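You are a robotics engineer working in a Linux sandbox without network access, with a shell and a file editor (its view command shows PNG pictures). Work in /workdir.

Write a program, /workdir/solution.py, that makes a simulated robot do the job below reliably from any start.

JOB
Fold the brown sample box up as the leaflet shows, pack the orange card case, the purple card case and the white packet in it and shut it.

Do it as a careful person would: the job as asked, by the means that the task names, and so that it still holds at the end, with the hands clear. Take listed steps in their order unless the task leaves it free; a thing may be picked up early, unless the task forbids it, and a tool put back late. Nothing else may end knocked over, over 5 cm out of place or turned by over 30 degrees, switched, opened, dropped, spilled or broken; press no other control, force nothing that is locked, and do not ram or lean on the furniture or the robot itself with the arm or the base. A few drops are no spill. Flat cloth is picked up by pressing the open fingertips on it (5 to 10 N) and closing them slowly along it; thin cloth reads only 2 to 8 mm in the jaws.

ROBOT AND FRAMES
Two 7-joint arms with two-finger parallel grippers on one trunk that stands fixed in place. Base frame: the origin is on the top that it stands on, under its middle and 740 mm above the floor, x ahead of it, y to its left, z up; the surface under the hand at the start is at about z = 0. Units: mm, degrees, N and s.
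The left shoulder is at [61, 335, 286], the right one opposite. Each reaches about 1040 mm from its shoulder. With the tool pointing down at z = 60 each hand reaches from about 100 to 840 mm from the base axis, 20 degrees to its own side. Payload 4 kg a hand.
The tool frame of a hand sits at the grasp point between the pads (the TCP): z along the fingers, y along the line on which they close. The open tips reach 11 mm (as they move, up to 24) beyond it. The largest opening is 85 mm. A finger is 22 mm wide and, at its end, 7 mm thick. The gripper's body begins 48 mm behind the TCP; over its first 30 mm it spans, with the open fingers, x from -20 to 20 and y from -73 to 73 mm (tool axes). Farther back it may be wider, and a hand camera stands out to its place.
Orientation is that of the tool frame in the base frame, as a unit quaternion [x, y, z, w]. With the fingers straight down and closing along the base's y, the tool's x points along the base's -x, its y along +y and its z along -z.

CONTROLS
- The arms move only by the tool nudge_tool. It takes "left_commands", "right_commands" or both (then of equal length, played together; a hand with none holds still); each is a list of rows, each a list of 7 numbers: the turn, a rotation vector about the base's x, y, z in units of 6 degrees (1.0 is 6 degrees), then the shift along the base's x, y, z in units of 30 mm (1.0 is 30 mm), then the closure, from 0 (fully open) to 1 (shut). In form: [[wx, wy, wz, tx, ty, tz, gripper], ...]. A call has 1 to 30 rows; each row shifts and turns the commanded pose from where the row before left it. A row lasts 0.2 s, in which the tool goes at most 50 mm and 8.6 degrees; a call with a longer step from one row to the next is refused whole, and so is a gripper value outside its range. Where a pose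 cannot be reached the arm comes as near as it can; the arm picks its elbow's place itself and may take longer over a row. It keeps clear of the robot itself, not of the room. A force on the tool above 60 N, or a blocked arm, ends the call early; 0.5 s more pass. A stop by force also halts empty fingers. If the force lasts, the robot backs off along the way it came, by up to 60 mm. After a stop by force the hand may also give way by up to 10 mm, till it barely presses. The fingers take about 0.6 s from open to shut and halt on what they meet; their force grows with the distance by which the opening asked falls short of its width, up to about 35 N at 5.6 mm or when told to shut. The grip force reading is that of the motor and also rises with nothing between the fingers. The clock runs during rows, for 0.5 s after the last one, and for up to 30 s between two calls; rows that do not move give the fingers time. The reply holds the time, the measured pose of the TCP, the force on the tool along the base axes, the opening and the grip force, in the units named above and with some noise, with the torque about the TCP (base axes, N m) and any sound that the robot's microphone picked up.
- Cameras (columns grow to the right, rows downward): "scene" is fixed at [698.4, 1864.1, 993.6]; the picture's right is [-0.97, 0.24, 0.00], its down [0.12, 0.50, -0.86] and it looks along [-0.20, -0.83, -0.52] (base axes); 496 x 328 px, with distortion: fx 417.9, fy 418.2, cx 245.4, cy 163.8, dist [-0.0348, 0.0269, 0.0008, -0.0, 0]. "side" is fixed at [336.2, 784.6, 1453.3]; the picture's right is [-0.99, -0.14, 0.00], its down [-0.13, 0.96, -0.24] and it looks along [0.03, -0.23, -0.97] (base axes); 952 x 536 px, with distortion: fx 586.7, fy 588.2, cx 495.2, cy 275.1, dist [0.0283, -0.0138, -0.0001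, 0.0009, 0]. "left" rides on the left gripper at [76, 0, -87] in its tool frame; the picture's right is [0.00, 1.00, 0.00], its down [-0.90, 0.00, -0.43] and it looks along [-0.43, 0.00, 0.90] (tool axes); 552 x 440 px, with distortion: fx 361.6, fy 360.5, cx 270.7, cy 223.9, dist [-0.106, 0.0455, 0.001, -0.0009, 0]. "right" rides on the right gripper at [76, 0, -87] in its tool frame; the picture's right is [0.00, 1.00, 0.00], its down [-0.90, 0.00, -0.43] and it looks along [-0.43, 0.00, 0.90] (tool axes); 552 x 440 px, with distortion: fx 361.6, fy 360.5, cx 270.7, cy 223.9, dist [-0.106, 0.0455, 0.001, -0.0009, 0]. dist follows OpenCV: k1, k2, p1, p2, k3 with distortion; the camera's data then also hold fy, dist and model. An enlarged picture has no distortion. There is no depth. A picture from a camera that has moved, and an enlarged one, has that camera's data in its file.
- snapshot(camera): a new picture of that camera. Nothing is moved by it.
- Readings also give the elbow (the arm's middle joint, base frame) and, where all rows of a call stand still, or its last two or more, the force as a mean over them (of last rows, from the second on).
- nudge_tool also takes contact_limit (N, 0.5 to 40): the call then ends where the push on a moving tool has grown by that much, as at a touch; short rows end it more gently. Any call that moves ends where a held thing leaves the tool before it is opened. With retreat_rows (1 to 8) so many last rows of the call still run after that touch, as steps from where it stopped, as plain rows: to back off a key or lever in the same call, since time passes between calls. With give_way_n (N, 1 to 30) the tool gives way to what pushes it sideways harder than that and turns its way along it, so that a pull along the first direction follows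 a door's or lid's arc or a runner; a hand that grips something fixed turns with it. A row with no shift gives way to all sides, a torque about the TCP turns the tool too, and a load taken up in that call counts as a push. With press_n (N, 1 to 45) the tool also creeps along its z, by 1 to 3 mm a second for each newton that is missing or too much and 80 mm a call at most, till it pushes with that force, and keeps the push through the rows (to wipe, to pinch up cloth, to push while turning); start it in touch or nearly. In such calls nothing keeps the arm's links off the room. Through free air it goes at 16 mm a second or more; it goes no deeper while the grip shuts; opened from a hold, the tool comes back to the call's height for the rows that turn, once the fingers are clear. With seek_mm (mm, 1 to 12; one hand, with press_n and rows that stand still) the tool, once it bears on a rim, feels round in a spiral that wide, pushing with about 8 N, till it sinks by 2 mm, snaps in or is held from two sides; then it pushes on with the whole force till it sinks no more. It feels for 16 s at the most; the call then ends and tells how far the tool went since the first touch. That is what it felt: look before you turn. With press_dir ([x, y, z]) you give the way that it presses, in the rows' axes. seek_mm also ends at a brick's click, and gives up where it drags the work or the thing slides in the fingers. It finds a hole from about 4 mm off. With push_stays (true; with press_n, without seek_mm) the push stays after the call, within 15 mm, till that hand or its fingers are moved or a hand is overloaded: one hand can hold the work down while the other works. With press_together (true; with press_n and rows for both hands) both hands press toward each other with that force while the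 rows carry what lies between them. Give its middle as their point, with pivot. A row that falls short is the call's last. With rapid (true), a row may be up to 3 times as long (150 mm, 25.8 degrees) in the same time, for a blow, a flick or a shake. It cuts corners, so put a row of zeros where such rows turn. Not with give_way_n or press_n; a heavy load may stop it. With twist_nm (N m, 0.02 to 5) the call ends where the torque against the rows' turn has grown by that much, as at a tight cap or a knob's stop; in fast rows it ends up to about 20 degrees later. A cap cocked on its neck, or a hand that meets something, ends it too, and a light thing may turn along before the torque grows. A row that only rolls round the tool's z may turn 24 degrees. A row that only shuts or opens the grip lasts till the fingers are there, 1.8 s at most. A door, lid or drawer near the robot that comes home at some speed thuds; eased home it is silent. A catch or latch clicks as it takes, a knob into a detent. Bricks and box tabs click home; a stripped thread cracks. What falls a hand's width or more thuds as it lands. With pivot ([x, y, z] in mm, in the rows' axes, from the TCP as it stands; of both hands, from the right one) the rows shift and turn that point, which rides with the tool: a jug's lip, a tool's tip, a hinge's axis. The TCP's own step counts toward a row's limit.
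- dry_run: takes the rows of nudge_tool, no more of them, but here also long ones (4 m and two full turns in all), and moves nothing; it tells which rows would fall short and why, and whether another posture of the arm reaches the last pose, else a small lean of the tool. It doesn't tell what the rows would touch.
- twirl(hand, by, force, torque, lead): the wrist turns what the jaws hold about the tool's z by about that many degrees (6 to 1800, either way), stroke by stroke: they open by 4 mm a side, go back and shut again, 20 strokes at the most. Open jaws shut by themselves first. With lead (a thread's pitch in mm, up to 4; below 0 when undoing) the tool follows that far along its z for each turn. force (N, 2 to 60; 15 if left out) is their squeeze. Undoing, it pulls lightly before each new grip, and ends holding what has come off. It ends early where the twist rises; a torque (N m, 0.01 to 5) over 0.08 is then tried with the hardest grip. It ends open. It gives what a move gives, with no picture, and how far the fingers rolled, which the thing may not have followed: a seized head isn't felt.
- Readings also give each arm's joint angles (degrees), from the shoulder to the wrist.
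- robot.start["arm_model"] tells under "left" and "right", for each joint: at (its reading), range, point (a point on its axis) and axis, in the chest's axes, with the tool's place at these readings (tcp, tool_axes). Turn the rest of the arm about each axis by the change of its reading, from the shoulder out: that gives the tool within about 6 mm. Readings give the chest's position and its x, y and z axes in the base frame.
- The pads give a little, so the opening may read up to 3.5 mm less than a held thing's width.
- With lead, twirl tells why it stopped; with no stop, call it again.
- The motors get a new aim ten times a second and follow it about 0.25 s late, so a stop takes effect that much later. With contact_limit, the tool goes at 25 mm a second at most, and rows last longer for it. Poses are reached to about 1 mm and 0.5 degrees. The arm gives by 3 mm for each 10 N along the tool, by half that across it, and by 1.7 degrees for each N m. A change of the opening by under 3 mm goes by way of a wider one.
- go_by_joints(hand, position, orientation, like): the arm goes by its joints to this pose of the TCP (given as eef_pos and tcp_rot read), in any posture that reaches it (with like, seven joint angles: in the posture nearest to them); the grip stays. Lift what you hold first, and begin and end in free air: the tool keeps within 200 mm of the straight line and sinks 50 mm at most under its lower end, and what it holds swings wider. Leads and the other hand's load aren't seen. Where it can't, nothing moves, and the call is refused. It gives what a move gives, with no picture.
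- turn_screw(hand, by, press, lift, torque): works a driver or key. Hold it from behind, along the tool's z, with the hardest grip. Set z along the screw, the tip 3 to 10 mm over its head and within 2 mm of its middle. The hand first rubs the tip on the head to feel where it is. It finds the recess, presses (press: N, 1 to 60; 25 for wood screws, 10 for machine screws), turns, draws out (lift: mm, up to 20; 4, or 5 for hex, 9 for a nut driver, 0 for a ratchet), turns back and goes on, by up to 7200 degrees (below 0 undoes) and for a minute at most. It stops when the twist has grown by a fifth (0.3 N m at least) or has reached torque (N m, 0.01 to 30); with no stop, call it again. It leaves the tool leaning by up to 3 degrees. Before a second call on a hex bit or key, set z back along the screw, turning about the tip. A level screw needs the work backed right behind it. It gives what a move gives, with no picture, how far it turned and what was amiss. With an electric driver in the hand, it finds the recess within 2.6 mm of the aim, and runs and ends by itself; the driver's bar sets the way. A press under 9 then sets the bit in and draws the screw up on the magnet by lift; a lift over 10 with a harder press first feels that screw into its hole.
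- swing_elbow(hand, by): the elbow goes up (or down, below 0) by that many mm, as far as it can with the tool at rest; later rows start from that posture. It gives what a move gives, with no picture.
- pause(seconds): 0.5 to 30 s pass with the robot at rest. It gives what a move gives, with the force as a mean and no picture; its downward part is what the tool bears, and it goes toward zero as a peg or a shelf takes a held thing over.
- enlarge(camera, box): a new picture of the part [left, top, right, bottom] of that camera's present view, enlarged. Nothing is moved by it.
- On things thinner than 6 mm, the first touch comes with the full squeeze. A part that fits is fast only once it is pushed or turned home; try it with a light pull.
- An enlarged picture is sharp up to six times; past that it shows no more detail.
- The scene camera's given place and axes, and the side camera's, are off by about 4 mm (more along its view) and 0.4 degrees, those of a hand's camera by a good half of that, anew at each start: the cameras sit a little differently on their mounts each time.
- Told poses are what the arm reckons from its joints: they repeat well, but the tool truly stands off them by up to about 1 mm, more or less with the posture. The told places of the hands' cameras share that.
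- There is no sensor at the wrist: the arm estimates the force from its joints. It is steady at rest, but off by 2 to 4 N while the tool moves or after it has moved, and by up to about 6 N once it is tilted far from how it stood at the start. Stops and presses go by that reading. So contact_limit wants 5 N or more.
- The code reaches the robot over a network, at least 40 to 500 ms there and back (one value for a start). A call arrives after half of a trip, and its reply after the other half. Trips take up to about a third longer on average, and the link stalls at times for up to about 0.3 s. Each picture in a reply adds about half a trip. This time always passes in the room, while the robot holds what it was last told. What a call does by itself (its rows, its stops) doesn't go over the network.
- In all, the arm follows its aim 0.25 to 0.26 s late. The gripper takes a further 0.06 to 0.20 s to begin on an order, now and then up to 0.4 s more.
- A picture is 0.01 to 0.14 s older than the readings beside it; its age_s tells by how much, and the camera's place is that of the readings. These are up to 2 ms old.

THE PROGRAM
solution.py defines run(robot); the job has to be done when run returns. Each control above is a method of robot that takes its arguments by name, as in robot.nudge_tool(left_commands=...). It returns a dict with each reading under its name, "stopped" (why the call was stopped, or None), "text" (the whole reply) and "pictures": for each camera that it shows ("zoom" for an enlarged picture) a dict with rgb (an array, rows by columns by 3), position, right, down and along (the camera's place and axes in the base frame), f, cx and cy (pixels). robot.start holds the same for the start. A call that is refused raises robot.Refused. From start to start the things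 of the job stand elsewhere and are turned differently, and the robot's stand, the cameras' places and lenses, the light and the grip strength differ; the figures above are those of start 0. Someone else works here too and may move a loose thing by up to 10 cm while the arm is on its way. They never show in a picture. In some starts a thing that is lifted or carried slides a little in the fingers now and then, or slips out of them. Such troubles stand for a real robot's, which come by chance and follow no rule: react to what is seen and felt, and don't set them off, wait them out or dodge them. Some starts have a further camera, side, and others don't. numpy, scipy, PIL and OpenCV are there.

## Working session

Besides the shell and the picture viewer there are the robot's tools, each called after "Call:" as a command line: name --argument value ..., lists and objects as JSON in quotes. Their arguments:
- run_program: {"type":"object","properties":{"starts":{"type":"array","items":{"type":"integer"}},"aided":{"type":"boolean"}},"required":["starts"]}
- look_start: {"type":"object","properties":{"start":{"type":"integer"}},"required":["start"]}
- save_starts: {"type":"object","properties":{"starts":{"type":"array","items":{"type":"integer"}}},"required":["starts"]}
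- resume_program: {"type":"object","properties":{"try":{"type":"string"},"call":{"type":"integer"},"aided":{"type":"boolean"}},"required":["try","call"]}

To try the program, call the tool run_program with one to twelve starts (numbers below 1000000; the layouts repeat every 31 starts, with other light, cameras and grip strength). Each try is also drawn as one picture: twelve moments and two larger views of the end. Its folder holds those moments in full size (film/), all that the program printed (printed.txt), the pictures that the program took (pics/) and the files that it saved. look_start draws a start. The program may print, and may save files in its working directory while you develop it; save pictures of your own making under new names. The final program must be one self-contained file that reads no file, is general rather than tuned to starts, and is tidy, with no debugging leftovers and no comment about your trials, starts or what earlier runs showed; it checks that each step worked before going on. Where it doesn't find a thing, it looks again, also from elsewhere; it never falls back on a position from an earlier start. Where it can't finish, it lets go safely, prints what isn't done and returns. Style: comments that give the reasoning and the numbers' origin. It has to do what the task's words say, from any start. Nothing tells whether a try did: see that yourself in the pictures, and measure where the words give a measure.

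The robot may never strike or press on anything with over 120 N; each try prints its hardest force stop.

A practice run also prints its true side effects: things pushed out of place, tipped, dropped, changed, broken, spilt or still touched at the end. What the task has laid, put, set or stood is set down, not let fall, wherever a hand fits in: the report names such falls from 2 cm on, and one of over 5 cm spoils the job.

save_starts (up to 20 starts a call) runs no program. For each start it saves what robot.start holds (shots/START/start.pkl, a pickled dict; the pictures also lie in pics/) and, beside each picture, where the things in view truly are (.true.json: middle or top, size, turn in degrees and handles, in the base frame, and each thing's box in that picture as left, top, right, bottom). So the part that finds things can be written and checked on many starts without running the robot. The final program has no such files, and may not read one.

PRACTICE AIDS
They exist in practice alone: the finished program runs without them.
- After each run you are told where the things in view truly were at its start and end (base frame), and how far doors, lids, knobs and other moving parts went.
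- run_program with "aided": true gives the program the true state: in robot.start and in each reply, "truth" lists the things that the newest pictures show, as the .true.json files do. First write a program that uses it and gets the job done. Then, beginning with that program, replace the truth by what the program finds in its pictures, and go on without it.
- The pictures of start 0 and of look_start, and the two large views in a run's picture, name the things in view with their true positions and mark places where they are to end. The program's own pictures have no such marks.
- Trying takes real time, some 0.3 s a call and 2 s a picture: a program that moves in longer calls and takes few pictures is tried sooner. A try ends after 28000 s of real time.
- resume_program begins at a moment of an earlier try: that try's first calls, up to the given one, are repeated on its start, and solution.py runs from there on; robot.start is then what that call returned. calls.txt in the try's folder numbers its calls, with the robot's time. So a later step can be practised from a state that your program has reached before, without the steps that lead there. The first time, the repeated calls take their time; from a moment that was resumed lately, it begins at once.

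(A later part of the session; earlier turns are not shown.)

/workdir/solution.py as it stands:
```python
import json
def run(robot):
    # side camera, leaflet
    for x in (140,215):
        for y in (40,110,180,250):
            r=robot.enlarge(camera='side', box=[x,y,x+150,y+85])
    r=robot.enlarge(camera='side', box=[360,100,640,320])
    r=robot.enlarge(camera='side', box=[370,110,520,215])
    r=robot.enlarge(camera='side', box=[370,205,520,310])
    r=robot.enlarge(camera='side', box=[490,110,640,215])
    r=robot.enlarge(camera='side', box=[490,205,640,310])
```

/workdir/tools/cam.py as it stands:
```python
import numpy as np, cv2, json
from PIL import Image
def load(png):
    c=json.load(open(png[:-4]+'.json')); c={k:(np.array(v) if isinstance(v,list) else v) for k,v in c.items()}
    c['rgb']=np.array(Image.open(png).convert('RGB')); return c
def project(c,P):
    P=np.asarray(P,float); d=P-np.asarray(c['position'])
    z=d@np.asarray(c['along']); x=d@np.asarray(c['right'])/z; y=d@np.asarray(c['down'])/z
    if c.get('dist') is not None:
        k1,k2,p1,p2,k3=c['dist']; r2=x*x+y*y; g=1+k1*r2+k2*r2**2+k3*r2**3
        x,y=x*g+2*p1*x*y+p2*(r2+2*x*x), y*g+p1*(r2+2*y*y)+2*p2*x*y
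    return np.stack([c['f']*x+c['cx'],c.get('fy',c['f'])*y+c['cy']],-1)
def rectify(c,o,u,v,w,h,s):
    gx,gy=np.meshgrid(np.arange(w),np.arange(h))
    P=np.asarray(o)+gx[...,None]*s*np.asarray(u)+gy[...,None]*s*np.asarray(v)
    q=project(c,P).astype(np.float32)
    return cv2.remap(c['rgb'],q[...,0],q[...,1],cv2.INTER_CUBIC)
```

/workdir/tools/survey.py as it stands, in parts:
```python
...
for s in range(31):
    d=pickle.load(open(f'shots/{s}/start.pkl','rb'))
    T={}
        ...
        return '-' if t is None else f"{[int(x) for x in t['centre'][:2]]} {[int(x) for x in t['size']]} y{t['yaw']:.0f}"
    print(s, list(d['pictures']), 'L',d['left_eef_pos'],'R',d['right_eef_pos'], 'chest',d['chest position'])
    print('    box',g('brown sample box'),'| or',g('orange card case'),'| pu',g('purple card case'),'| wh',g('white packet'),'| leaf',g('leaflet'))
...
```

View /workdir/tmp/leaflet.png

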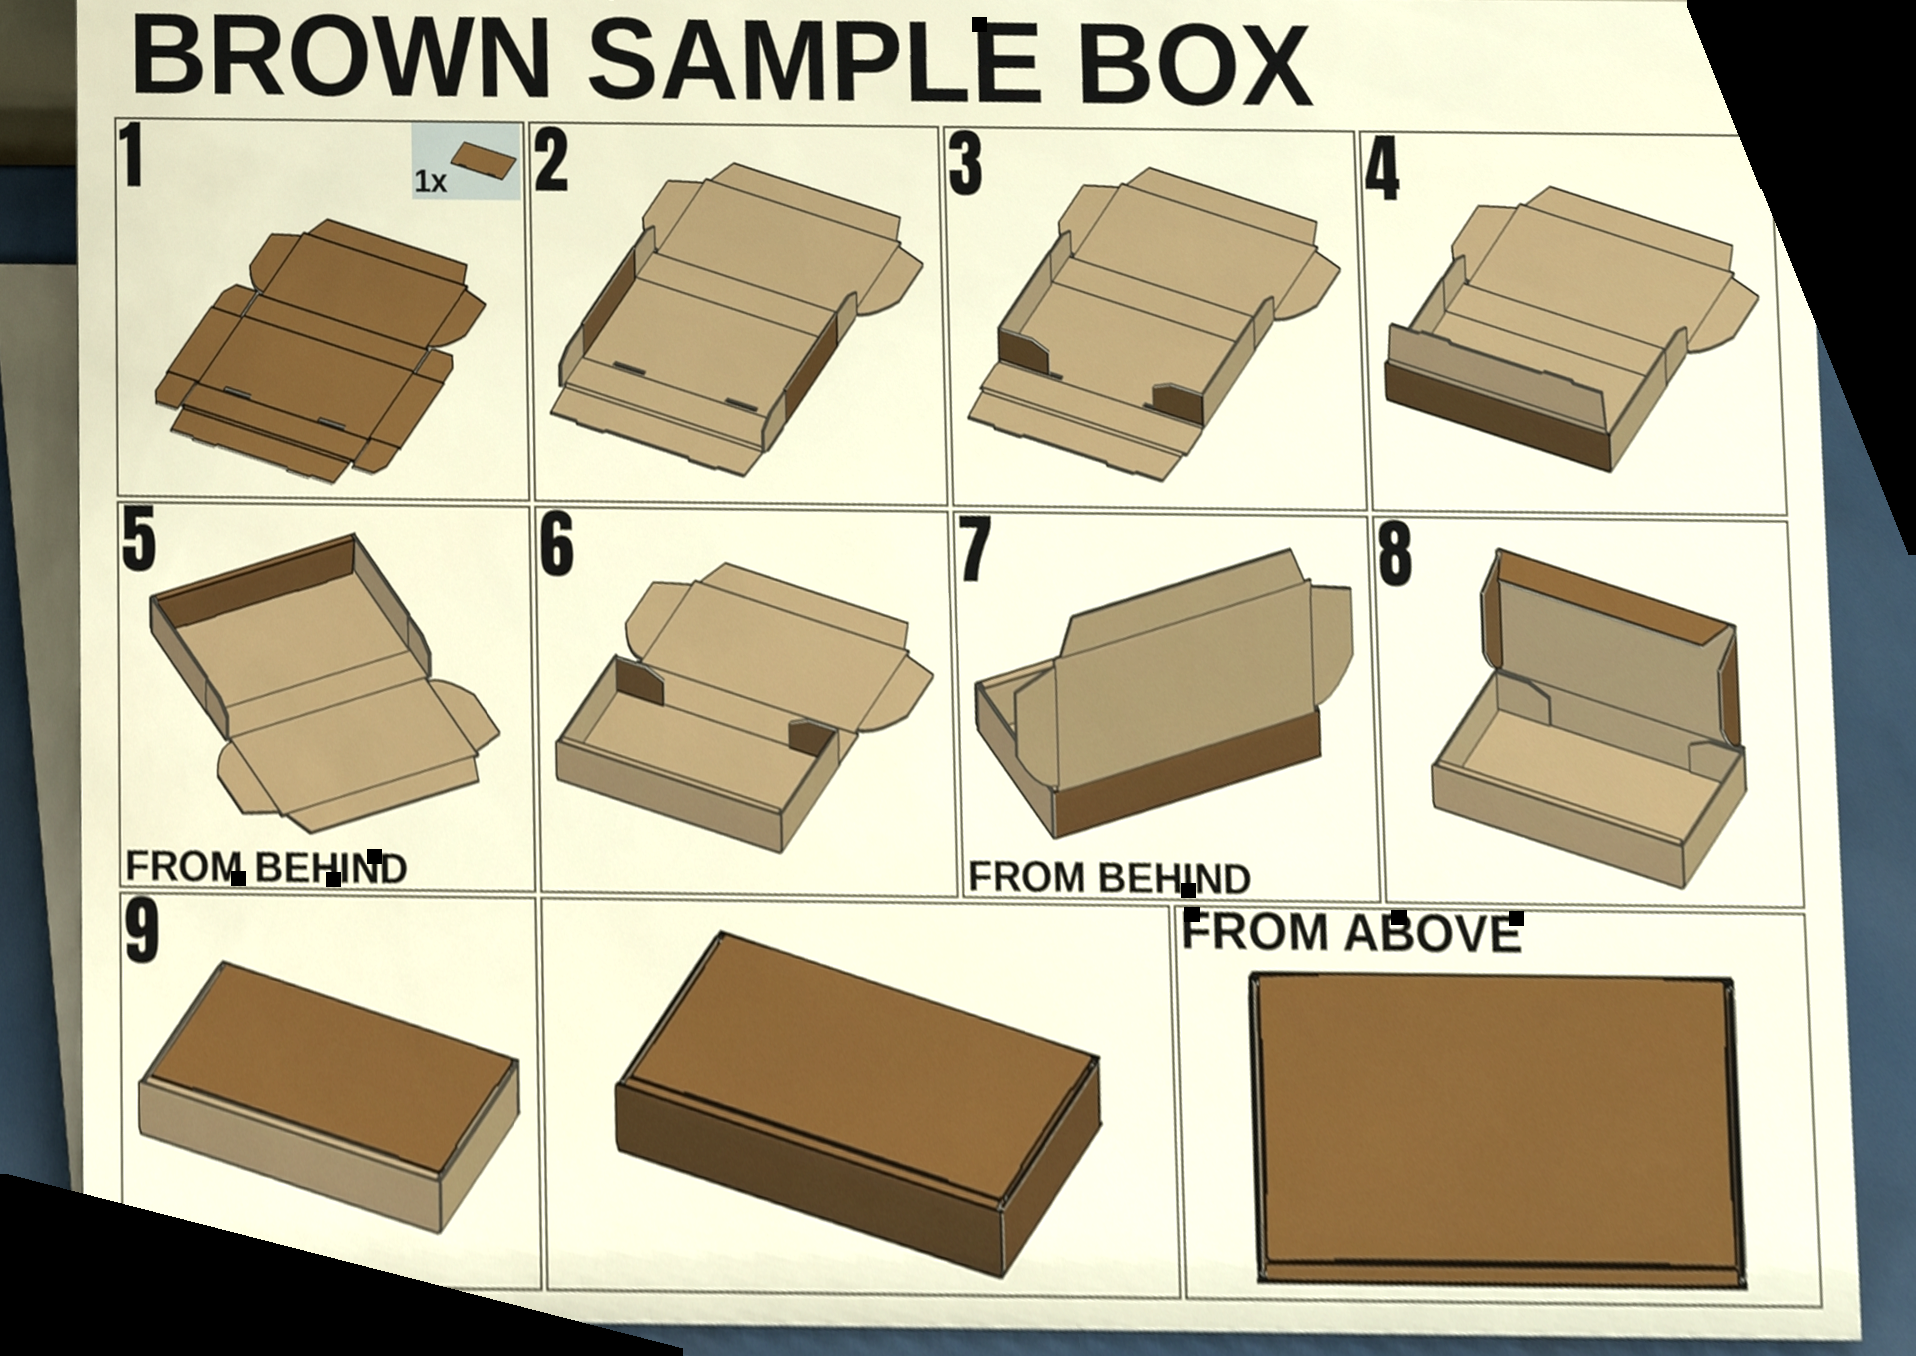

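View /workdir/tmp/blank.png

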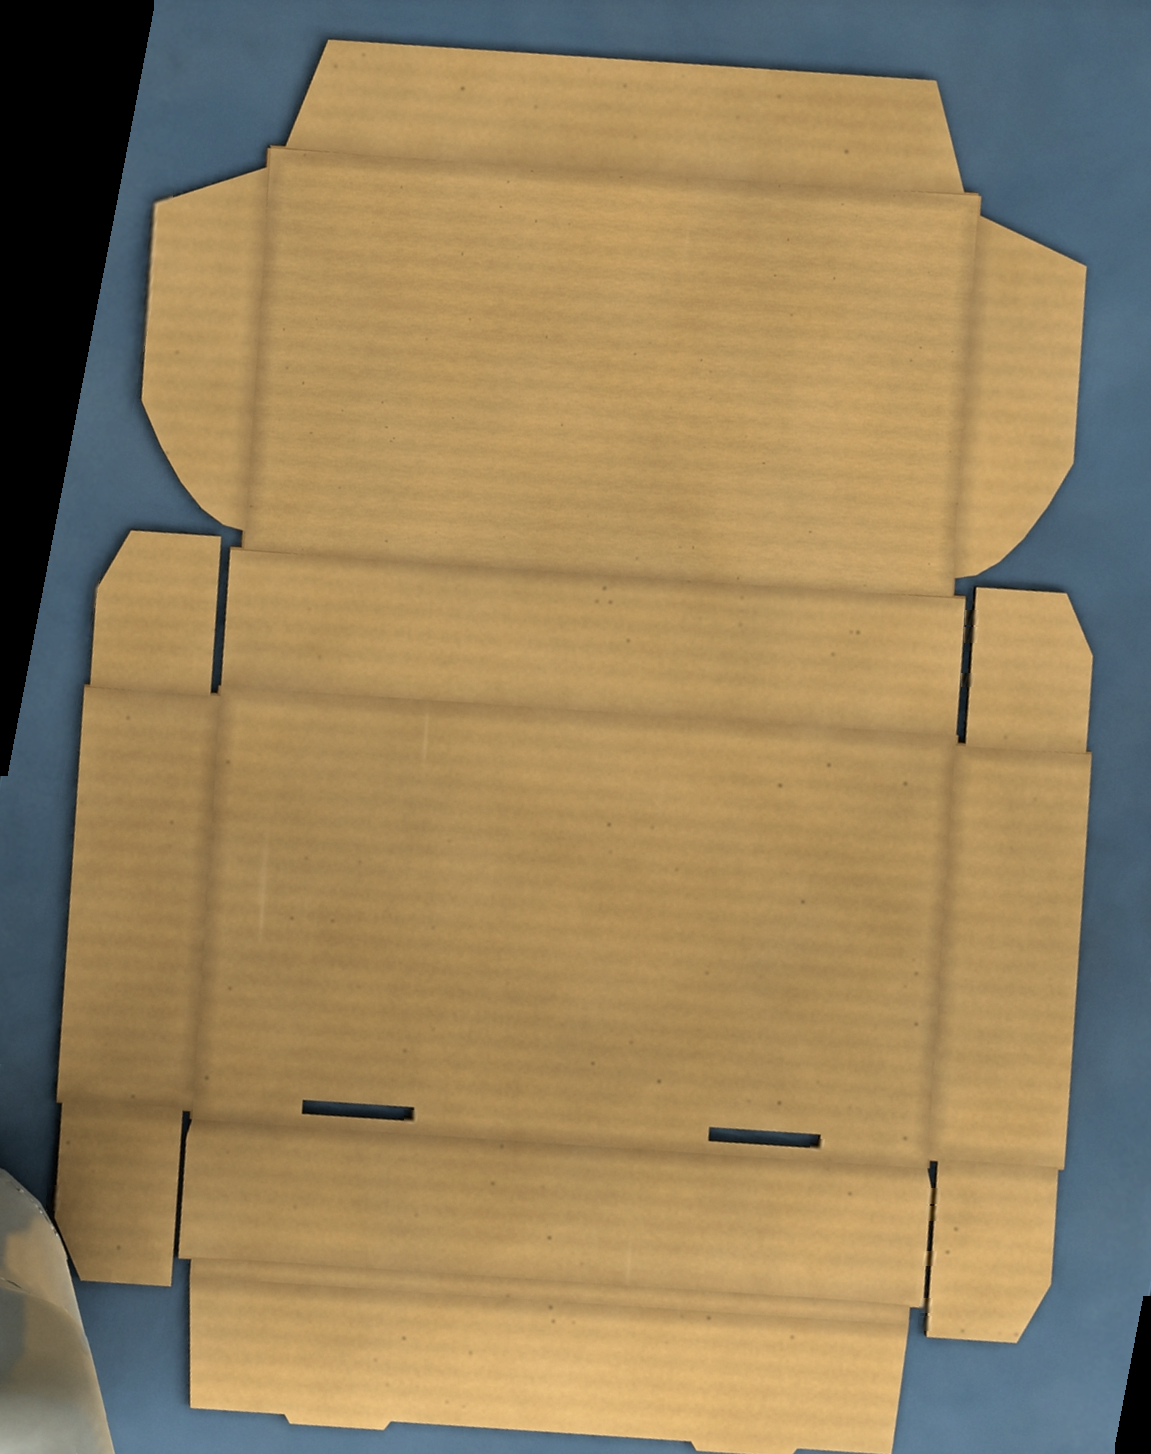

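```bash
cd /workdir; cat > tools/geom.py <<'E'
import json,glob,numpy as np
from collections import defaultdict
acc=defaultdict(list); poses={}
for s in range(31):
    T={}
    for f in glob.glob(f'shots/{s}/pics/*.true.json'):
        for t in json.load(open(f))['things']: T[t['name']]=t
    b=T['brown sample box']; c=np.array(b['centre'][:2]); yaw=np.radians(b['yaw'])
    poses[s]=(T,c,yaw)
for it in range(5):
    acc=defaultdict(list)
    for s,(T,c,yaw) in poses.items():
        R=np.array([[np.cos(yaw),-np.sin(yaw)],[np.sin(yaw),np.cos(yaw)]])
        acc[('brown sample box','centre')].append((np.array(T['brown sample box']['centre'][:2])-c)@R)
        for n,t in T.items():
            if 'pivot' in t:
                for k in('centre','pivot'): acc[(n,k)].append((np.array(t[k][:2])-c)@R)
                if 'handles' in t: acc[(n,'h')].append((np.array(t['handles'][0][:2])-c)@R)
    M={k:np.mean(v,0) for k,v in acc.items()}
    for s,(T,c,yaw) in list(poses.items()):
        A=[];B=[]
        for (n,k),m in M.items():
            if n in T: A.append(m); B.append((T[n]['handles'][0] if k=='h' else T[n][k])[:2])
        A=np.array(A);B=np.array(B);a=A-A.mean(0);b=B-B.mean(0)
        yaw=np.arctan2((a[:,0]*b[:,1]-a[:,1]*b[:,0]).sum(),(a*b).sum())
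        R=np.array([[np.cos(yaw),-np.sin(yaw)],[np.sin(yaw),np.cos(yaw)]])
        poses[s]=(T,B.mean(0)-R@A.mean(0),yaw)
for k in sorted(M): print(k,M[k].round(1),np.std(acc[k],0).round(1),len(acc[k]))
json.dump({s:[*map(float,c),float(np.degrees(y))] for s,(T,c,y) in poses.items()},open('tools/poses.json','w'))
E
python3 tools/geom.py
python3 - <<'E'
import sys,pickle; sys.path.insert(0,'tools')
from cam import *
ims=[]
for s in range(31):
    d=pickle.load(open(f'shots/{s}/start.pkl','rb'))
    sc=5; W=340;H=340
    im=rectify(d['pictures']['side'],[1000,850,0],[0,-1,0],[-1,0,0],W,H,sc)
    im=np.ascontiguousarray(im)
    for p in([0,0],[60,330],[60,-330]): cv2.circle(im,(int((850-p[1])/sc),int((1000-p[0])/sc)),9,(255,0,0),1)
    cv2.putText(im,str(s),(5,20),0,0.7,(255,255,0),2)
    ims.append(im)
ims+= [np.zeros_like(ims[0])]*5
Image.fromarray(np.vstack([np.hstack(ims[i*6:i*6+6]) for i in range(6)])[:2040]).save('tmp/tops.png')
E
```

```text
('brown sample box', 'centre') [0. 0.] [0.3 0.3] 31
('brown sample box back wall', 'centre') [ 0.1 94.3] [0.3 0.3] 23
('brown sample box back wall', 'pivot') [ 0.1 71.6] [0.2 0.2] 23
('brown sample box front wall', 'centre') [  0.2 -94.3] [0.3 0.2] 29
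('brown sample box front wall', 'pivot') [  0.2 -71.6] [0.3 0.3] 29
('brown sample box inner wall', 'centre') [  -0.  -145.5] [0.3 0.3] 23
('brown sample box inner wall', 'h') [ 1.000e-01 -1.596e+02] [0.2 0.2] 23
('brown sample box inner wall', 'pivot') [   0.2 -123.5] [0.3 0.2] 23
('brown sample box left back ear', 'centre') [-143.9   93.5] [0.3 0.3] 29
('brown sample box left back ear', 'h') [-134.6  112.5] [0.3 0.2] 29
('brown sample box left back ear', 'pivot') [-144.6   68.1] [0.3 0.3] 29
('brown sample box left front ear', 'centre') [-143.9  -96.9] [0.3 0.3] 29
('brown sample box left front ear', 'h') [-134.7 -119.1] [0.2 0.3] 29
('brown sample box left front ear', 'pivot') [-144.7  -68.3] [0.3 0.3] 29
('brown sample box left lid wing', 'centre') [-133.9  186. ] [0.3 0.3] 25
('brown sample box left lid wing', 'h') [-146.   196.3] [0.3 0.3] 25
('brown sample box left lid wing', 'pivot') [-116.8  183.1] [0.2 0.2] 25
('brown sample box left side', 'centre') [-1.441e+02 -1.000e-01] [0.3 0.2] 29
('brown sample box left side', 'pivot') [-121.3   -0. ] [0.3 0.3] 29
('brown sample box lid', 'centre') [1.000e-01 1.833e+02] [0.3 0.3] 19
('brown sample box lid', 'pivot') [1.000e-01 1.166e+02] [0.2 0.3] 19
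('brown sample box lid flap', 'centre') [-1.000e-01  2.679e+02] [0.2 0.2] 15
('brown sample box lid flap', 'h') [1.000e-01 2.786e+02] [0.3 0.3] 15
('brown sample box lid flap', 'pivot') [1.000e-01 2.496e+02] [0.3 0.2] 15
('brown sample box right back ear', 'centre') [144.1  93.8] [0.3 0.2] 13
('brown sample box right back ear', 'h') [139.9 112.8] [0.2 0.3] 13
('brown sample box right back ear', 'pivot') [144.8  68.2] [0.3 0.3] 13
('brown sample box right front ear', 'centre') [144.2 -96.7] [0.3 0.3] 12
('brown sample box right front ear', 'h') [ 139.9 -119. ] [0.3 0.3] 12
('brown sample box right front ear', 'pivot') [144.9 -68. ] [0.2 0.2] 12
('brown sample box right lid wing', 'centre') [134.2 186.2] [0.3 0.4] 9
('brown sample box right lid wing', 'h') [146.2 196.3] [0.2 0.4] 9
('brown sample box right lid wing', 'pivot') [117.2 183.3] [0.2 0.3] 9
('brown sample box right side', 'centre') [144.3   0. ] [0.3 0.3] 15
('brown sample box right side', 'pivot') [1.218e+02 1.000e-01] [0.3 0.2] 15
('brown sample box wall top', 'centre') [   0.2 -120.2] [0.3 0.3] 25
('brown sample box wall top', 'pivot') [ 1.000e-01 -1.166e+02] [0.2 0.3] 25
```

View /workdir/tmp/tops.png

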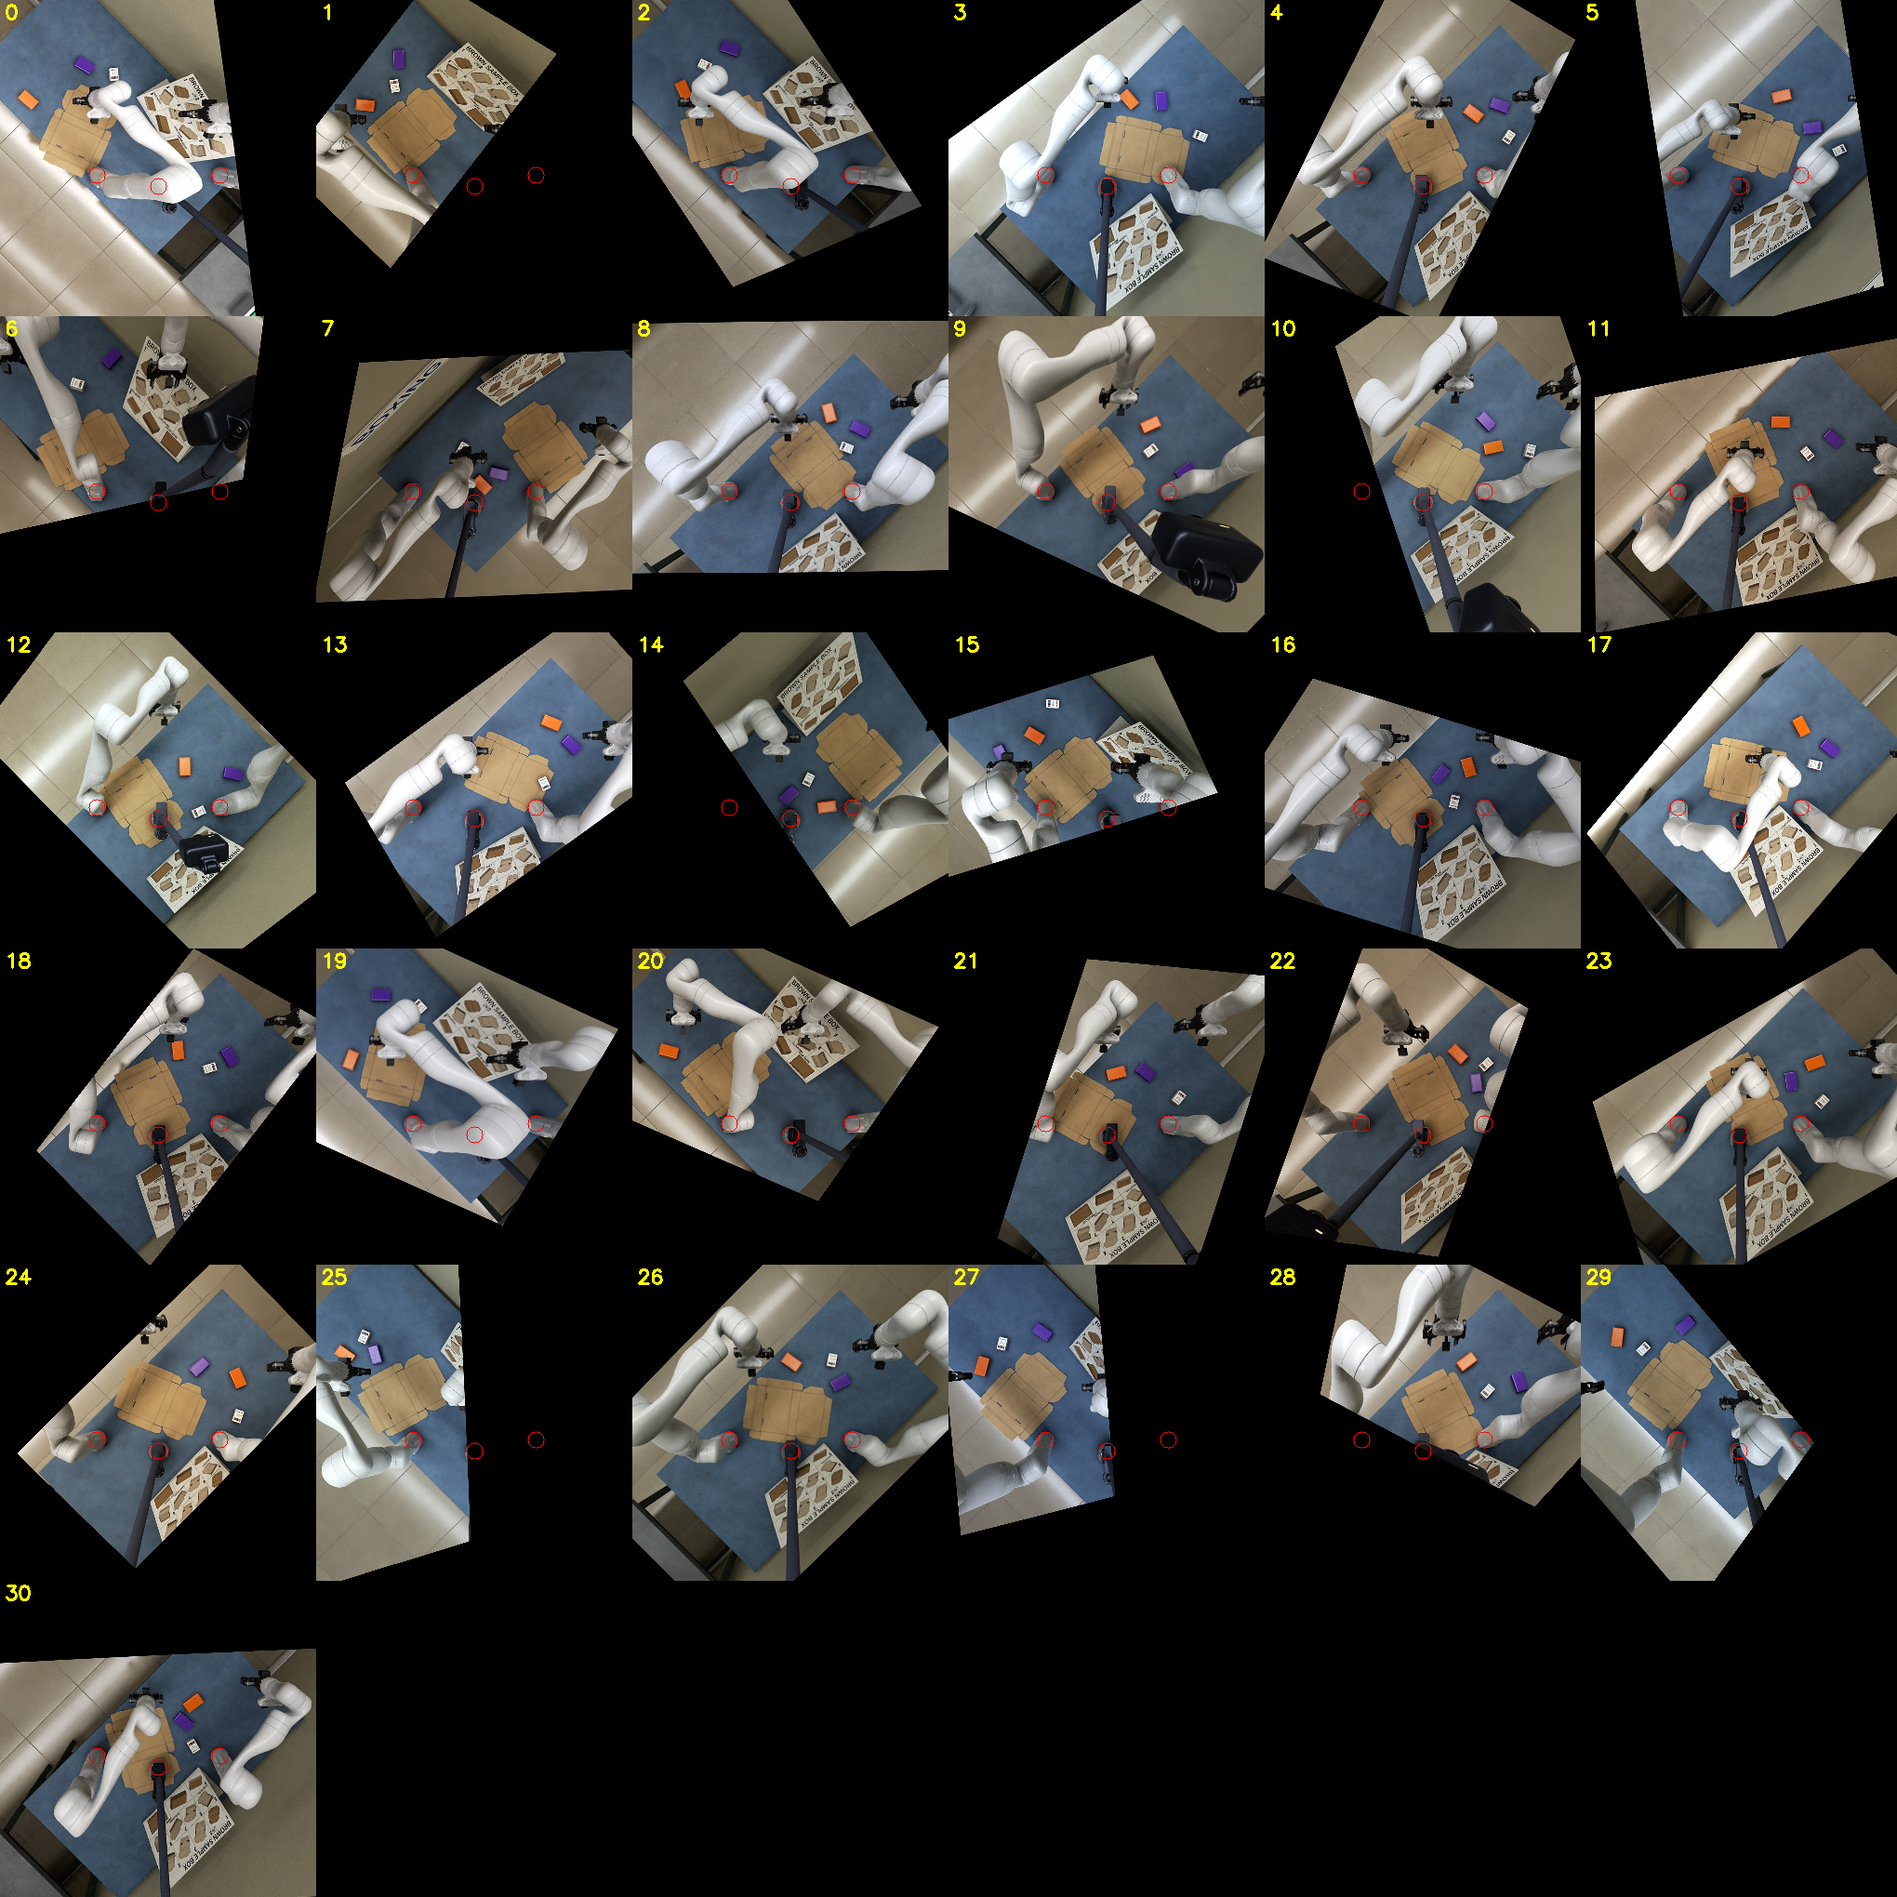

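```bash
cd /workdir; mkdir -p dev; cat > dev/lib.py <<'E'
import math, json, time
import numpy as np, cv2
from scipy.spatial.transform import Rotation as Rot

def unit(v):
    v=np.asarray(v,float); return v/np.linalg.norm(v)
def rot(axis,deg): return Rot.from_rotvec(unit(axis)*math.radians(deg)).as_matrix()
def rotvec(R): return np.degrees(Rot.from_matrix(R).as_rotvec())
EX,EY,EZ=np.eye(3)
def tip_reach(gap): return math.sqrt(57.5**2-(gap/2-5.7)**2)-33.0
def axes(z,y):
    z=unit(z); y=np.asarray(y,float); y=unit(y-z*(y@z)); return np.column_stack([np.cross(y,z),y,z])
class Frame:
    def __init__(s,x,y,yaw): s.o=np.array([x,y,0.]); s.R=rot(EZ,yaw); s.yaw=yaw
    def p(s,*a): return s.o+s.R@np.array(a if len(a)==3 else a[0],float)
    def v(s,*a): return s.R@np.array(a if len(a)==3 else a[0],float)
    def inv(s,P): return s.R.T@(np.asarray(P)-s.o)
SH={'left side':'LS','right side':'RS','left front ear':'LFE','right front ear':'RFE','left back ear':'LBE','right back ear':'RBE','front wall':'FW','wall top':'WT','inner wall':'IW','back wall':'BW','lid':'LID','left lid wing':'LW','right lid wing':'RW','lid flap':'FL'}
class Bot:
    def __init__(s,robot):
        s.robot=robot; s.r=robot.start; s.cmd={}; s.n=0
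        for h in('left','right'):
            s.cmd[h]=[*s.pose(h), 0.0 if s.r[h+'_finger_gap']>84 else 1.0]
    def pose(s,h): return np.array(s.r[h+'_eef_pos'],float),Rot.from_quat(s.r[h+'_tcp_rot']).as_matrix()
    def force(s,h): return np.array(s.r[h+'_wrist_force'],float)
    def call(s,name,**k):
        s.n+=1; r=getattr(s.robot,name)(**k)
        if 'left_eef_pos' in r: s.r=r
        return r
    def move(s,left=None,right=None,step=30,turn=7,hold=0,**opt):
        """left/right: list of (p,R,g) waypoints of equal length."""
        paths={h:w for h,w in(('left',left),('right',right)) if w is not None}
        rows={h:[] for h in paths}
        for i in range(len(next(iter(paths.values())))):
            n=1; d={}
            for h,w in paths.items():
                p,R,g=w[i]; p0,R0,g0=s.cmd[h]
                p=p0 if p is None else np.asarray(p,float); R=R0 if R is None else R; g=g0 if g is None else g
                d[h]=(rotvec(R@R0.T),p-p0,g0,g); s.cmd[h]=[p,R,g]
                n=max(n,math.ceil(np.linalg.norm(d[h][0])/turn-1e-6),math.ceil(np.linalg.norm(d[h][1])/step-1e-6))
            for h in paths:
                w,t,g0,g=d[h]
                rows[h]+=[[*(w/n/6),*(t/n/30),g0+(g-g0)*(k+1)/n] for k in range(n)]
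        for h in paths: rows[h]+=[[0,0,0,0,0,0,s.cmd[h][2]]]*hold
        N=len(next(iter(rows.values())))
        for a in range(0,N,30):
            r=s.call('nudge_tool',**{h+'_commands':[[float(x) for x in q] for q in rows[h][a:a+30]] for h in paths},**opt)
            if r['stopped']:
                print('STOP',r['stopped'])
                for h in paths: s.cmd[h][:2]=s.pose(h)
                break
        return r
    def show(s,tag,F=None,hands=('left','right')):
        o=f"[{s.n}] {tag} t={s.r['clock']:.0f}"
        for h in hands:
            p,R=s.pose(h); f=s.force(h); e=p-s.cmd[h][0]
            if F is not None: p=F.inv(p); f=F.R.T@f; e=F.R.T@e
            o+=f" | {h[0]} p={p.round(1).tolist()} e={e.round(1).tolist()} a={np.linalg.norm(rotvec(R@s.cmd[h][1].T)):.1f} f={f.round(1).tolist()} g={s.r[h+'_finger_gap']}"
        print(o)
    def truth(s,cam='side',tag=''):
        r=s.call('snapshot',camera=cam) if cam else s.r
        T={t['name']:t for t in r.get('truth',[])}
        o=f'[{s.n}] truth {tag}:'
        b=T.get('brown sample box')
        if b: o+=f" box {b['centre']} y{b['yaw']} t{b['tilt']}"
        for k,v in SH.items():
            t=T.get('brown sample box '+k)
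            if t: o+=f" {v}={t['now']:.0f}"
        print(o); return T
E
cat > b.sh <<'E'
#!/bin/bash
# build solution.py from the dev library and one experiment
cd /workdir; cat dev/lib.py "$@" > solution.py; python3 -m py_compile solution.py
E
chmod +x b.sh
cat > dev/e1.py <<'E'
def run(robot):
    import os
    print(os.getcwd())
    b=Bot(robot); F=Frame(283.2,50.1,157.0)
    DOWN=lambda y: axes(-EZ,y)
    # left presses the floor, right tries the left side (box -X faces base +x)
    Rl=DOWN(F.v(-1,0,0)); Rr=DOWN(F.v(-1,0,0))
    if Rl[1,1]<0: Rl=DOWN(F.v(1,0,0))
    Rl=DOWN(F.v(0,-1,0)); Rr=DOWN(F.v(1,0,0))
    t=time.time()
    r=b.move(left=[(F.p(60,-20,200),Rl,1)],right=[(F.p(-200,0,250)+[0,-200,0],Rr,1)])
    print(time.time()-t); print(r['text']); print(r.keys(), list(r['pictures']))
    b.show('above',F)
    b.move(left=[(F.p(60,-20,35),None,None)],hold=2); b.show('near',F)
    for z in (30,28,27,26,25,24):
        b.move(left=[(F.p(60,-20,z),None,None)],hold=3); b.show(f'z{z}',F,['left'])
    b.truth(None)
    b.move(right=[(F.p(-185,0,120),Rr,1),(F.p(-185,0,35),Rr,1)],hold=2); b.show('r near',F)
    for z in (27,26,25,24,23,25):
        b.move(right=[(F.p(-185,0,z),None,None)],hold=3); b.show(f'z{z}',F,['right'])
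    for x in (-177,-176,-175,-174,-173,-172):
        b.move(right=[(F.p(x,0,25),None,None)],hold=3); b.show(f'x{x}',F,['right'])
    b.truth()
    b.call('snapshot',camera='right')
    for a in (10,20,30):
        b.move(right=[(F.p(-121.5-7-43.5*math.cos(math.radians(a)),0,25+45*math.sin(math.radians(a))),None,None)],step=3,hold=2); b.show(f'a{a}',F,['right'])
        b.truth(None)
    b.truth()
    b.call('snapshot',camera='right')
E
./b.sh dev/e1.py
```

```text
(no output)
```

Call:
run_program --starts '[24]' --aided true

```text
start 24: the program ran to its end; ended at 41 s after 28 calls; force stops 0; side effects: samples is still touched; picture: runs/006_start24/film.png
truly, at the start (base frame, mm): brown sample box middle [283.0, 50.0, 2.0], turned 157.0 degrees; orange card case middle [385.0, -416.0, 9.0], turned -66.0 degrees; brown sample box inside top [282.0, 49.0, 3.0], turned 157.0 degrees; purple card case middle [445.0, -213.0, 9.0], turned 43.0 degrees; white packet middle [183.0, -417.0, 10.0], turned -108.0 degrees; brown sample box left front ear middle [453.0, 84.0, 2.0], turned to -0.0 degrees (shut 90.0, open 0.0); brown sample box left side middle [416.0, -6.0, 2.0], turned to 0.0 degrees (shut 90.0, open 0.0); brown sample box left back ear middle [379.0, -92.0, 2.0], turned to 0.0 degrees (shut 90.0, open 0.0); brown sample box front wall middle [319.0, 137.0, 2.0], turned to -0.0 degrees (shut 90.0, open 0.0); brown sample box wall top middle [329.0, 161.0, 2.0], turned to -0.0 degrees (shut 90.0, open 0.0); brown sample box inner wall middle [339.0, 184.0, 2.0], turned to -0.0 degrees (shut 90.0, open 0.0); brown sample box left lid wing middle [334.0, -173.0, 2.0], turned to 0.0 degrees (shut 90.0, open 0.0); brown sample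 box back wall middle [246.0, -37.0, 2.0], turned to -0.0 degrees (shut 90.0, open 0.0)
truly, at the end (base frame, mm): brown sample box middle [283.0, 50.0, 2.0], turned 157.0 degrees; orange card case middle [385.0, -416.0, 9.0], turned -66.0 degrees; brown sample box inside top [282.0, 49.0, 3.0], turned 157.0 degrees; purple card case middle [445.0, -213.0, 9.0], turned 43.0 degrees; white packet middle [183.0, -417.0, 10.0], turned -108.0 degrees; brown sample box left side middle [416.0, -6.0, 2.0], turned to 0.0 degrees (shut 90.0, open 0.0); brown sample box right side middle [150.0, 106.0, 2.0], turned to 0.0 degrees (shut 90.0, open 0.0); brown sample box front wall middle [319.0, 137.0, 2.0], turned to 0.0 degrees (shut 90.0, open 0.0); brown sample box left back ear middle [379.0, -92.0, 2.0], turned to 0.0 degrees (shut 90.0, open 0.0); brown sample box left front ear middle [453.0, 84.0, 2.0], turned to 0.0 degrees (shut 90.0, open 0.0); brown sample box right front ear middle [187.0, 195.0, 2.0], turned to 0.0 degrees (shut 90.0, open 0.0); brown sample box wall top middle [329.0, 161.0, 2.0], turned to -0.0 degrees (shut 90.0, open 0.0); brown sample box back wall middle [246.0, -37.0, 2.0], turned to 0.0 degrees (shut 90.0, open 0.0); brown sample box inner wall middle [339.0, 184.0, 2.0], turned to -0.0 degrees (shut 90.0, open 0.0); brown sample box right back ear middle [114.0, 19.0, 2.0], turned to 0.0 degrees (shut 90.0, open 0.0); brown sample box left lid wing middle [334.0, -173.0, 2.0], turned to -0.0 degrees (shut 90.0, open 0.0)
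truly, parts that move: brown sample box left front ear turns from 90 (shut) to 0 (open) degrees: -0 at the start, -0 to -0 on the way, 0 at the end; brown sample box left side turns from 90 (shut) to 0 (open) degrees: 0 at the start, 0 to 0 on the way, 0 at the end; brown sample box left back ear turns from 90 (shut) to 0 (open) degrees: 0 at the start, 0 to 0 on the way, 0 at the end; brown sample box front wall turns from 90 (shut) to 0 (open) degrees: -0 at the start, -0 to -0 on the way, 0 at the end; brown sample box wall top turns from 90 (shut) to 0 (open) degrees: -0 at the start, -0 to -0 on the way, -0 at the end; brown sample box inner wall turns from 90 (shut) to 0 (open) degrees: -0 at the start, -0 to -0 on the way, -0 at the end; brown sample box left lid wing turns from 90 (shut) to 0 (open) degrees: 0 at the start, 0 to 0 on the way, -0 at the end; brown sample box back wall turns from 90 (shut) to 0 (open) degrees: -0 at the start, -0 to -0 on the way, 0 at the end
] z26 t=11 | l p=[59.8, -21.1, 26.6] e=[-0.2, -1.1, 0.6] a=0.3 f=[1.8, 0.4, -1.6] g=0.0
[7] z25 t=13 | l p=[59.4, -21.0, 26.4] e=[-0.6, -1.0, 1.4] a=0.3 f=[0.4, 0.6, 0.8] g=0.0
[8] z24 t=14 | l p=[59.4, -21.0, 26.3] e=[-0.6, -1.0, 2.3] a=0.3 f=[1.0, 0.1, 4.3] g=0.0
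[8] truth : box [283.0, 50.0, 2.0] y157.0 t0 LS=0 RS=0 LFE=0 RFE=0 RBE=0 FW=0 WT=-0 IW=-0 BW=0 LID=-0 RW=0
[9] r near t=18 | l p=[59.4, -21.0, 26.3] e=[-0.6, -1.0, 2.3] a=0.4 f=[0.6, 0.1, 5.0] g=0.0 | r p=[-185.6, 0.1, 35.1] e=[-0.6, 0.1, 0.1] a=0.2 f=[-1.0, -0.9, -2.1] g=0.0
[10] z27 t=19 | r p=[-185.7, -0.4, 27.1] e=[-0.7, -0.4, 0.1] a=0.2 f=[-1.2, -0.7, -0.6] g=0.0
[11] z26 t=21 | r p=[-185.8, -0.4, 26.1] e=[-0.8, -0.4, 0.1] a=0.2 f=[-1.2, -1.0, -0.3] g=0.0
[12] z25 t=22 | r p=[-185.6, -0.7, 25.4] e=[-0.6, -0.7, 0.4] a=0.2 f=[-1.3, -0.8, -0.2] g=0.0
[13] z24 t=24 | r p=[-185.8, -0.5, 24.5] e=[-0.8, -0.5, 0.5] a=0.2 f=[-0.9, -0.7, -0.2] g=0.0
[14] z23 t=25 | r p=[-185.9, -0.7, 24.0] e=[-0.9, -0.7, 1.0] a=0.2 f=[-0.8, -0.9, 0.7] g=0.0
[15] z25 t=26 | r p=[-185.4, -0.5, 25.7] e=[-0.4, -0.5, 0.7] a=0.2 f=[-0.1, -0.1, -1.2] g=0.0
[16] x-177 t=28 | r p=[-177.8, -0.2, 25.2] e=[-0.8, -0.2, 0.2] a=0.2 f=[0.9, -0.1, 0.2] g=0.0
[17] x-176 t=29 | r p=[-176.8, -0.1, 25.0] e=[-0.8, -0.1, -0.0] a=0.2 f=[0.7, -0.0, -0.4] g=0.0
[18] x-175 t=31 | r p=[-175.7, -0.1, 25.4] e=[-0.7, -0.1, 0.4] a=0.2 f=[0.1, -0.1, -0.6] g=0.0
[19] x-174 t=32 | r p=[-174.8, -0.1, 25.3] e=[-0.8, -0.1, 0.3] a=0.2 f=[-0.0, -0.2, -0.3] g=0.0
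[20] x-173 t=34 | r p=[-173.9, -0.1, 25.4] e=[-0.9, -0.1, 0.4] a=0.2 f=[-0.5, -1.1, -0.4] g=0.0
[21] x-172 t=35 | r p=[-173.0, 0.0, 25.6] e=[-1.0, 0.0, 0.6] a=0.2 f=[-0.7, -1.1, -0.6] g=0.0
[22] truth : box [283.0, 50.0, 2.0] y157.0 t0 LS=0 RS=0 LFE=0 RFE=0 LBE=0 RBE=0 FW=0 WT=-0 IW=-0 BW=0 LW=-0
[24] a10 t=37 | r p=[-172.8, -0.8, 33.3] e=[-1.5, -0.8, 0.5] a=0.2 f=[-0.3, -0.9, -1.3] g=0.0
[24] truth : box [283.0, 50.0, 2.0] y157.0 t0 LS=0 RS=0 LFE=0 RFE=0 LBE=0 RBE=0 FW=0 WT=-0 IW=-0 BW=0 LW=-0
[25] a20 t=39 | r p=[-170.2, -0.2, 40.4] e=[-0.9, -0.2, 0.0] a=0.2 f=[-1.7, -1.7, -2.0] g=0.0
[25] truth : box [283.0, 50.0, 2.0] y157.0 t0 LS=0 RS=0 LFE=0 RFE=0 LBE=0 RBE=0 FW=0 WT=-0 IW=-0 BW=0 LW=-0
[26] a30 t=40 | r p=[-167.3, -0.6, 47.5] e=[-1.1, -0.6, -0.0] a=0.2 f=[-0.9, -0.1, -1.3] g=0.0
[26] truth : box [283.0, 50.0, 2.0] y157.0 t0 LS=0 RS=0 LFE=0 RFE=0 LBE=0 RBE=0 FW=0 WT=-0 IW=-0 BW=0 LW=-0
[27] truth : box [283.0, 50.0, 2.0] y157.0 t0 LS=0 RS=0 LFE=0 RFE=0 LBE=0 RBE=0 FW=0 WT=-0 IW=-0 BW=0 LW=-0
```

```bash
cd /workdir; head -30 runs/006_start24/printed.txt | cut -c1-400; ls runs/006_start24/pics; cat > tools/mont.py <<'E'
#!/usr/bin/env python3
import sys,glob
from PIL import Image, ImageDraw
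# mont.py cols width files...
nx=int(sys.argv[1]); w=int(sys.argv[2]); fs=sys.argv[3:]
ims=[]
for f in fs:
    m=Image.open(f).convert('RGB'); m=m.resize((w,int(m.height*w/m.width)),Image.LANCZOS); ImageDraw.Draw(m).text((3,3),f.split('/')[-1],fill=(255,255,0)); ims.append(m)
rows=[ims[i:i+nx] for i in range(0,len(ims),nx)]
M=Image.new('RGB',(nx*w,sum(max(m.height for m in r) for r in rows))); y=0
for r in rows:
    for i,m in enumerate(r): M.paste(m,(i*w,y))
    y+=max(m.height for m in r)
M.save('/workdir/tmp/m.png')
E
chmod +x tools/mont.py; tools/mont.py 2 700 $(ls runs/006_start24/pics/*.png | tail -4)
```

```text
/workdir/runs/006_start24
3.9962592124938965
clock: 3.2
left_eef_pos: [236.5, 92.6, 200.4]
left_tcp_rot: [0.202, 0.979, 0.002, 0.001]
left_wrist_force: [-0.2, 1.2, -2.1]
left_ft_torque: [-0.19, -0.14, 0.11]
left_finger_gap: 0.0
left_gripper_force: 23.9
left_joint angles: [24.0, 8.8, -32.9, 120.6, 6.3, 52.2, 142.8]
left_elbow: [117.9, 311.0, 702.0]
right_eef_pos: [468.0, -227.6, 249.7]
right_tcp_rot: [-0.552, 0.834, 0.001, -0.002]
right_wrist_force: [-0.6, -0.3, -0.8]
right_ft_torque: [0.11, -0.18, -0.03]
right_finger_gap: 0.0
right_gripper_force: 23.5
right_joint angles: [22.6, 18.5, 11.7, 95.3, -4.0, 66.9, -122.8]
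right_elbow: [186.0, -283.0, 684.9]
left joints allow a turn about the tool's z of: [110.0, -320.0]
right joints allow a turn about the tool's z of: [60.0, -360.0]
chest position: [-0.1, 0.0, 285.7]
chest axes: [[1.0, 0.0001, 0.0], [-0.0001, 1.0, 0.0], [0.0, 0.0, 1.0]]
dict_keys(['stopped', 'text', 'clock', 'left_eef_pos', 'left_tcp_rot', 'left_wrist_force', 'left_ft_torque', 'left_finger_gap', 'left_gripper_force', 'left_joint angles', 'left_elbow', 'right_eef_pos', 'right_tcp_rot', 'right_wrist_force', 'right_ft_torque', 'right_finger_gap', 'right_gripper_force', 'right_joint angles', 'right_elbow', "left joints allow a turn about the tool's z of", "right join
[1] above t=3 | l p=[59.6, -20.9, 200.4] e=[-0.4, -0.9, 0.4] a=0.4 f=[0.7, -1.0, -2.1] g=0.0 | r p=[-278.6, 183.4, 249.7] e=[-0.5, -0.7, -0.3] a=0.3 f=[0.4, 0.5, -0.8] g=0.0
[2] near t=5 | l p=[59.8, -20.7, 35.3] e=[-0.2, -0.7, 0.3] a=0.4 f=[0.7, -1.9, -1.5] g=0.0 | r p=[-278.6, 184.0, 249.8] e=[-0.5, -0.1, -0.2] a=0.3 f=[0.3, 0.5, -0.7] g=0.0
[3] z30 t=7 | l p=[59.7, -21.2, 30.8] e=[-0.3, -1.2, 0.8] a=0.3 f=[1.2, 0.3, 0.3] g=0.0
[4] z28 t=8 | l p=[59.7, -21.1, 28.9] e=[-0.3, -1.1, 0.9] a=0.3 f=[0.1, 0.8, -0.3] g=0.0
[5] z27 t=10 | l p=[59.8, -21.1, 27.8] e=[-0.2, -1.1, 0.8] a=0.3 f=[1.7, 0.9, -0.4] g=0.0
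[6] z26 t=11 | l p=[59.8, -21.1, 26.6] e=[-0.2, -1.1, 0.6] a=0.3 f=[1.8, 0.4, -1.6] g=0.0
000_left.json
000_left.png
000_right.json
000_right.png
000_scene.json
000_scene.png
000_side.json
000_side.png
028_side.json
028_side.png
029_right.json
029_right.png
034_side.json
034_side.png
035_right.json
035_right.png
```

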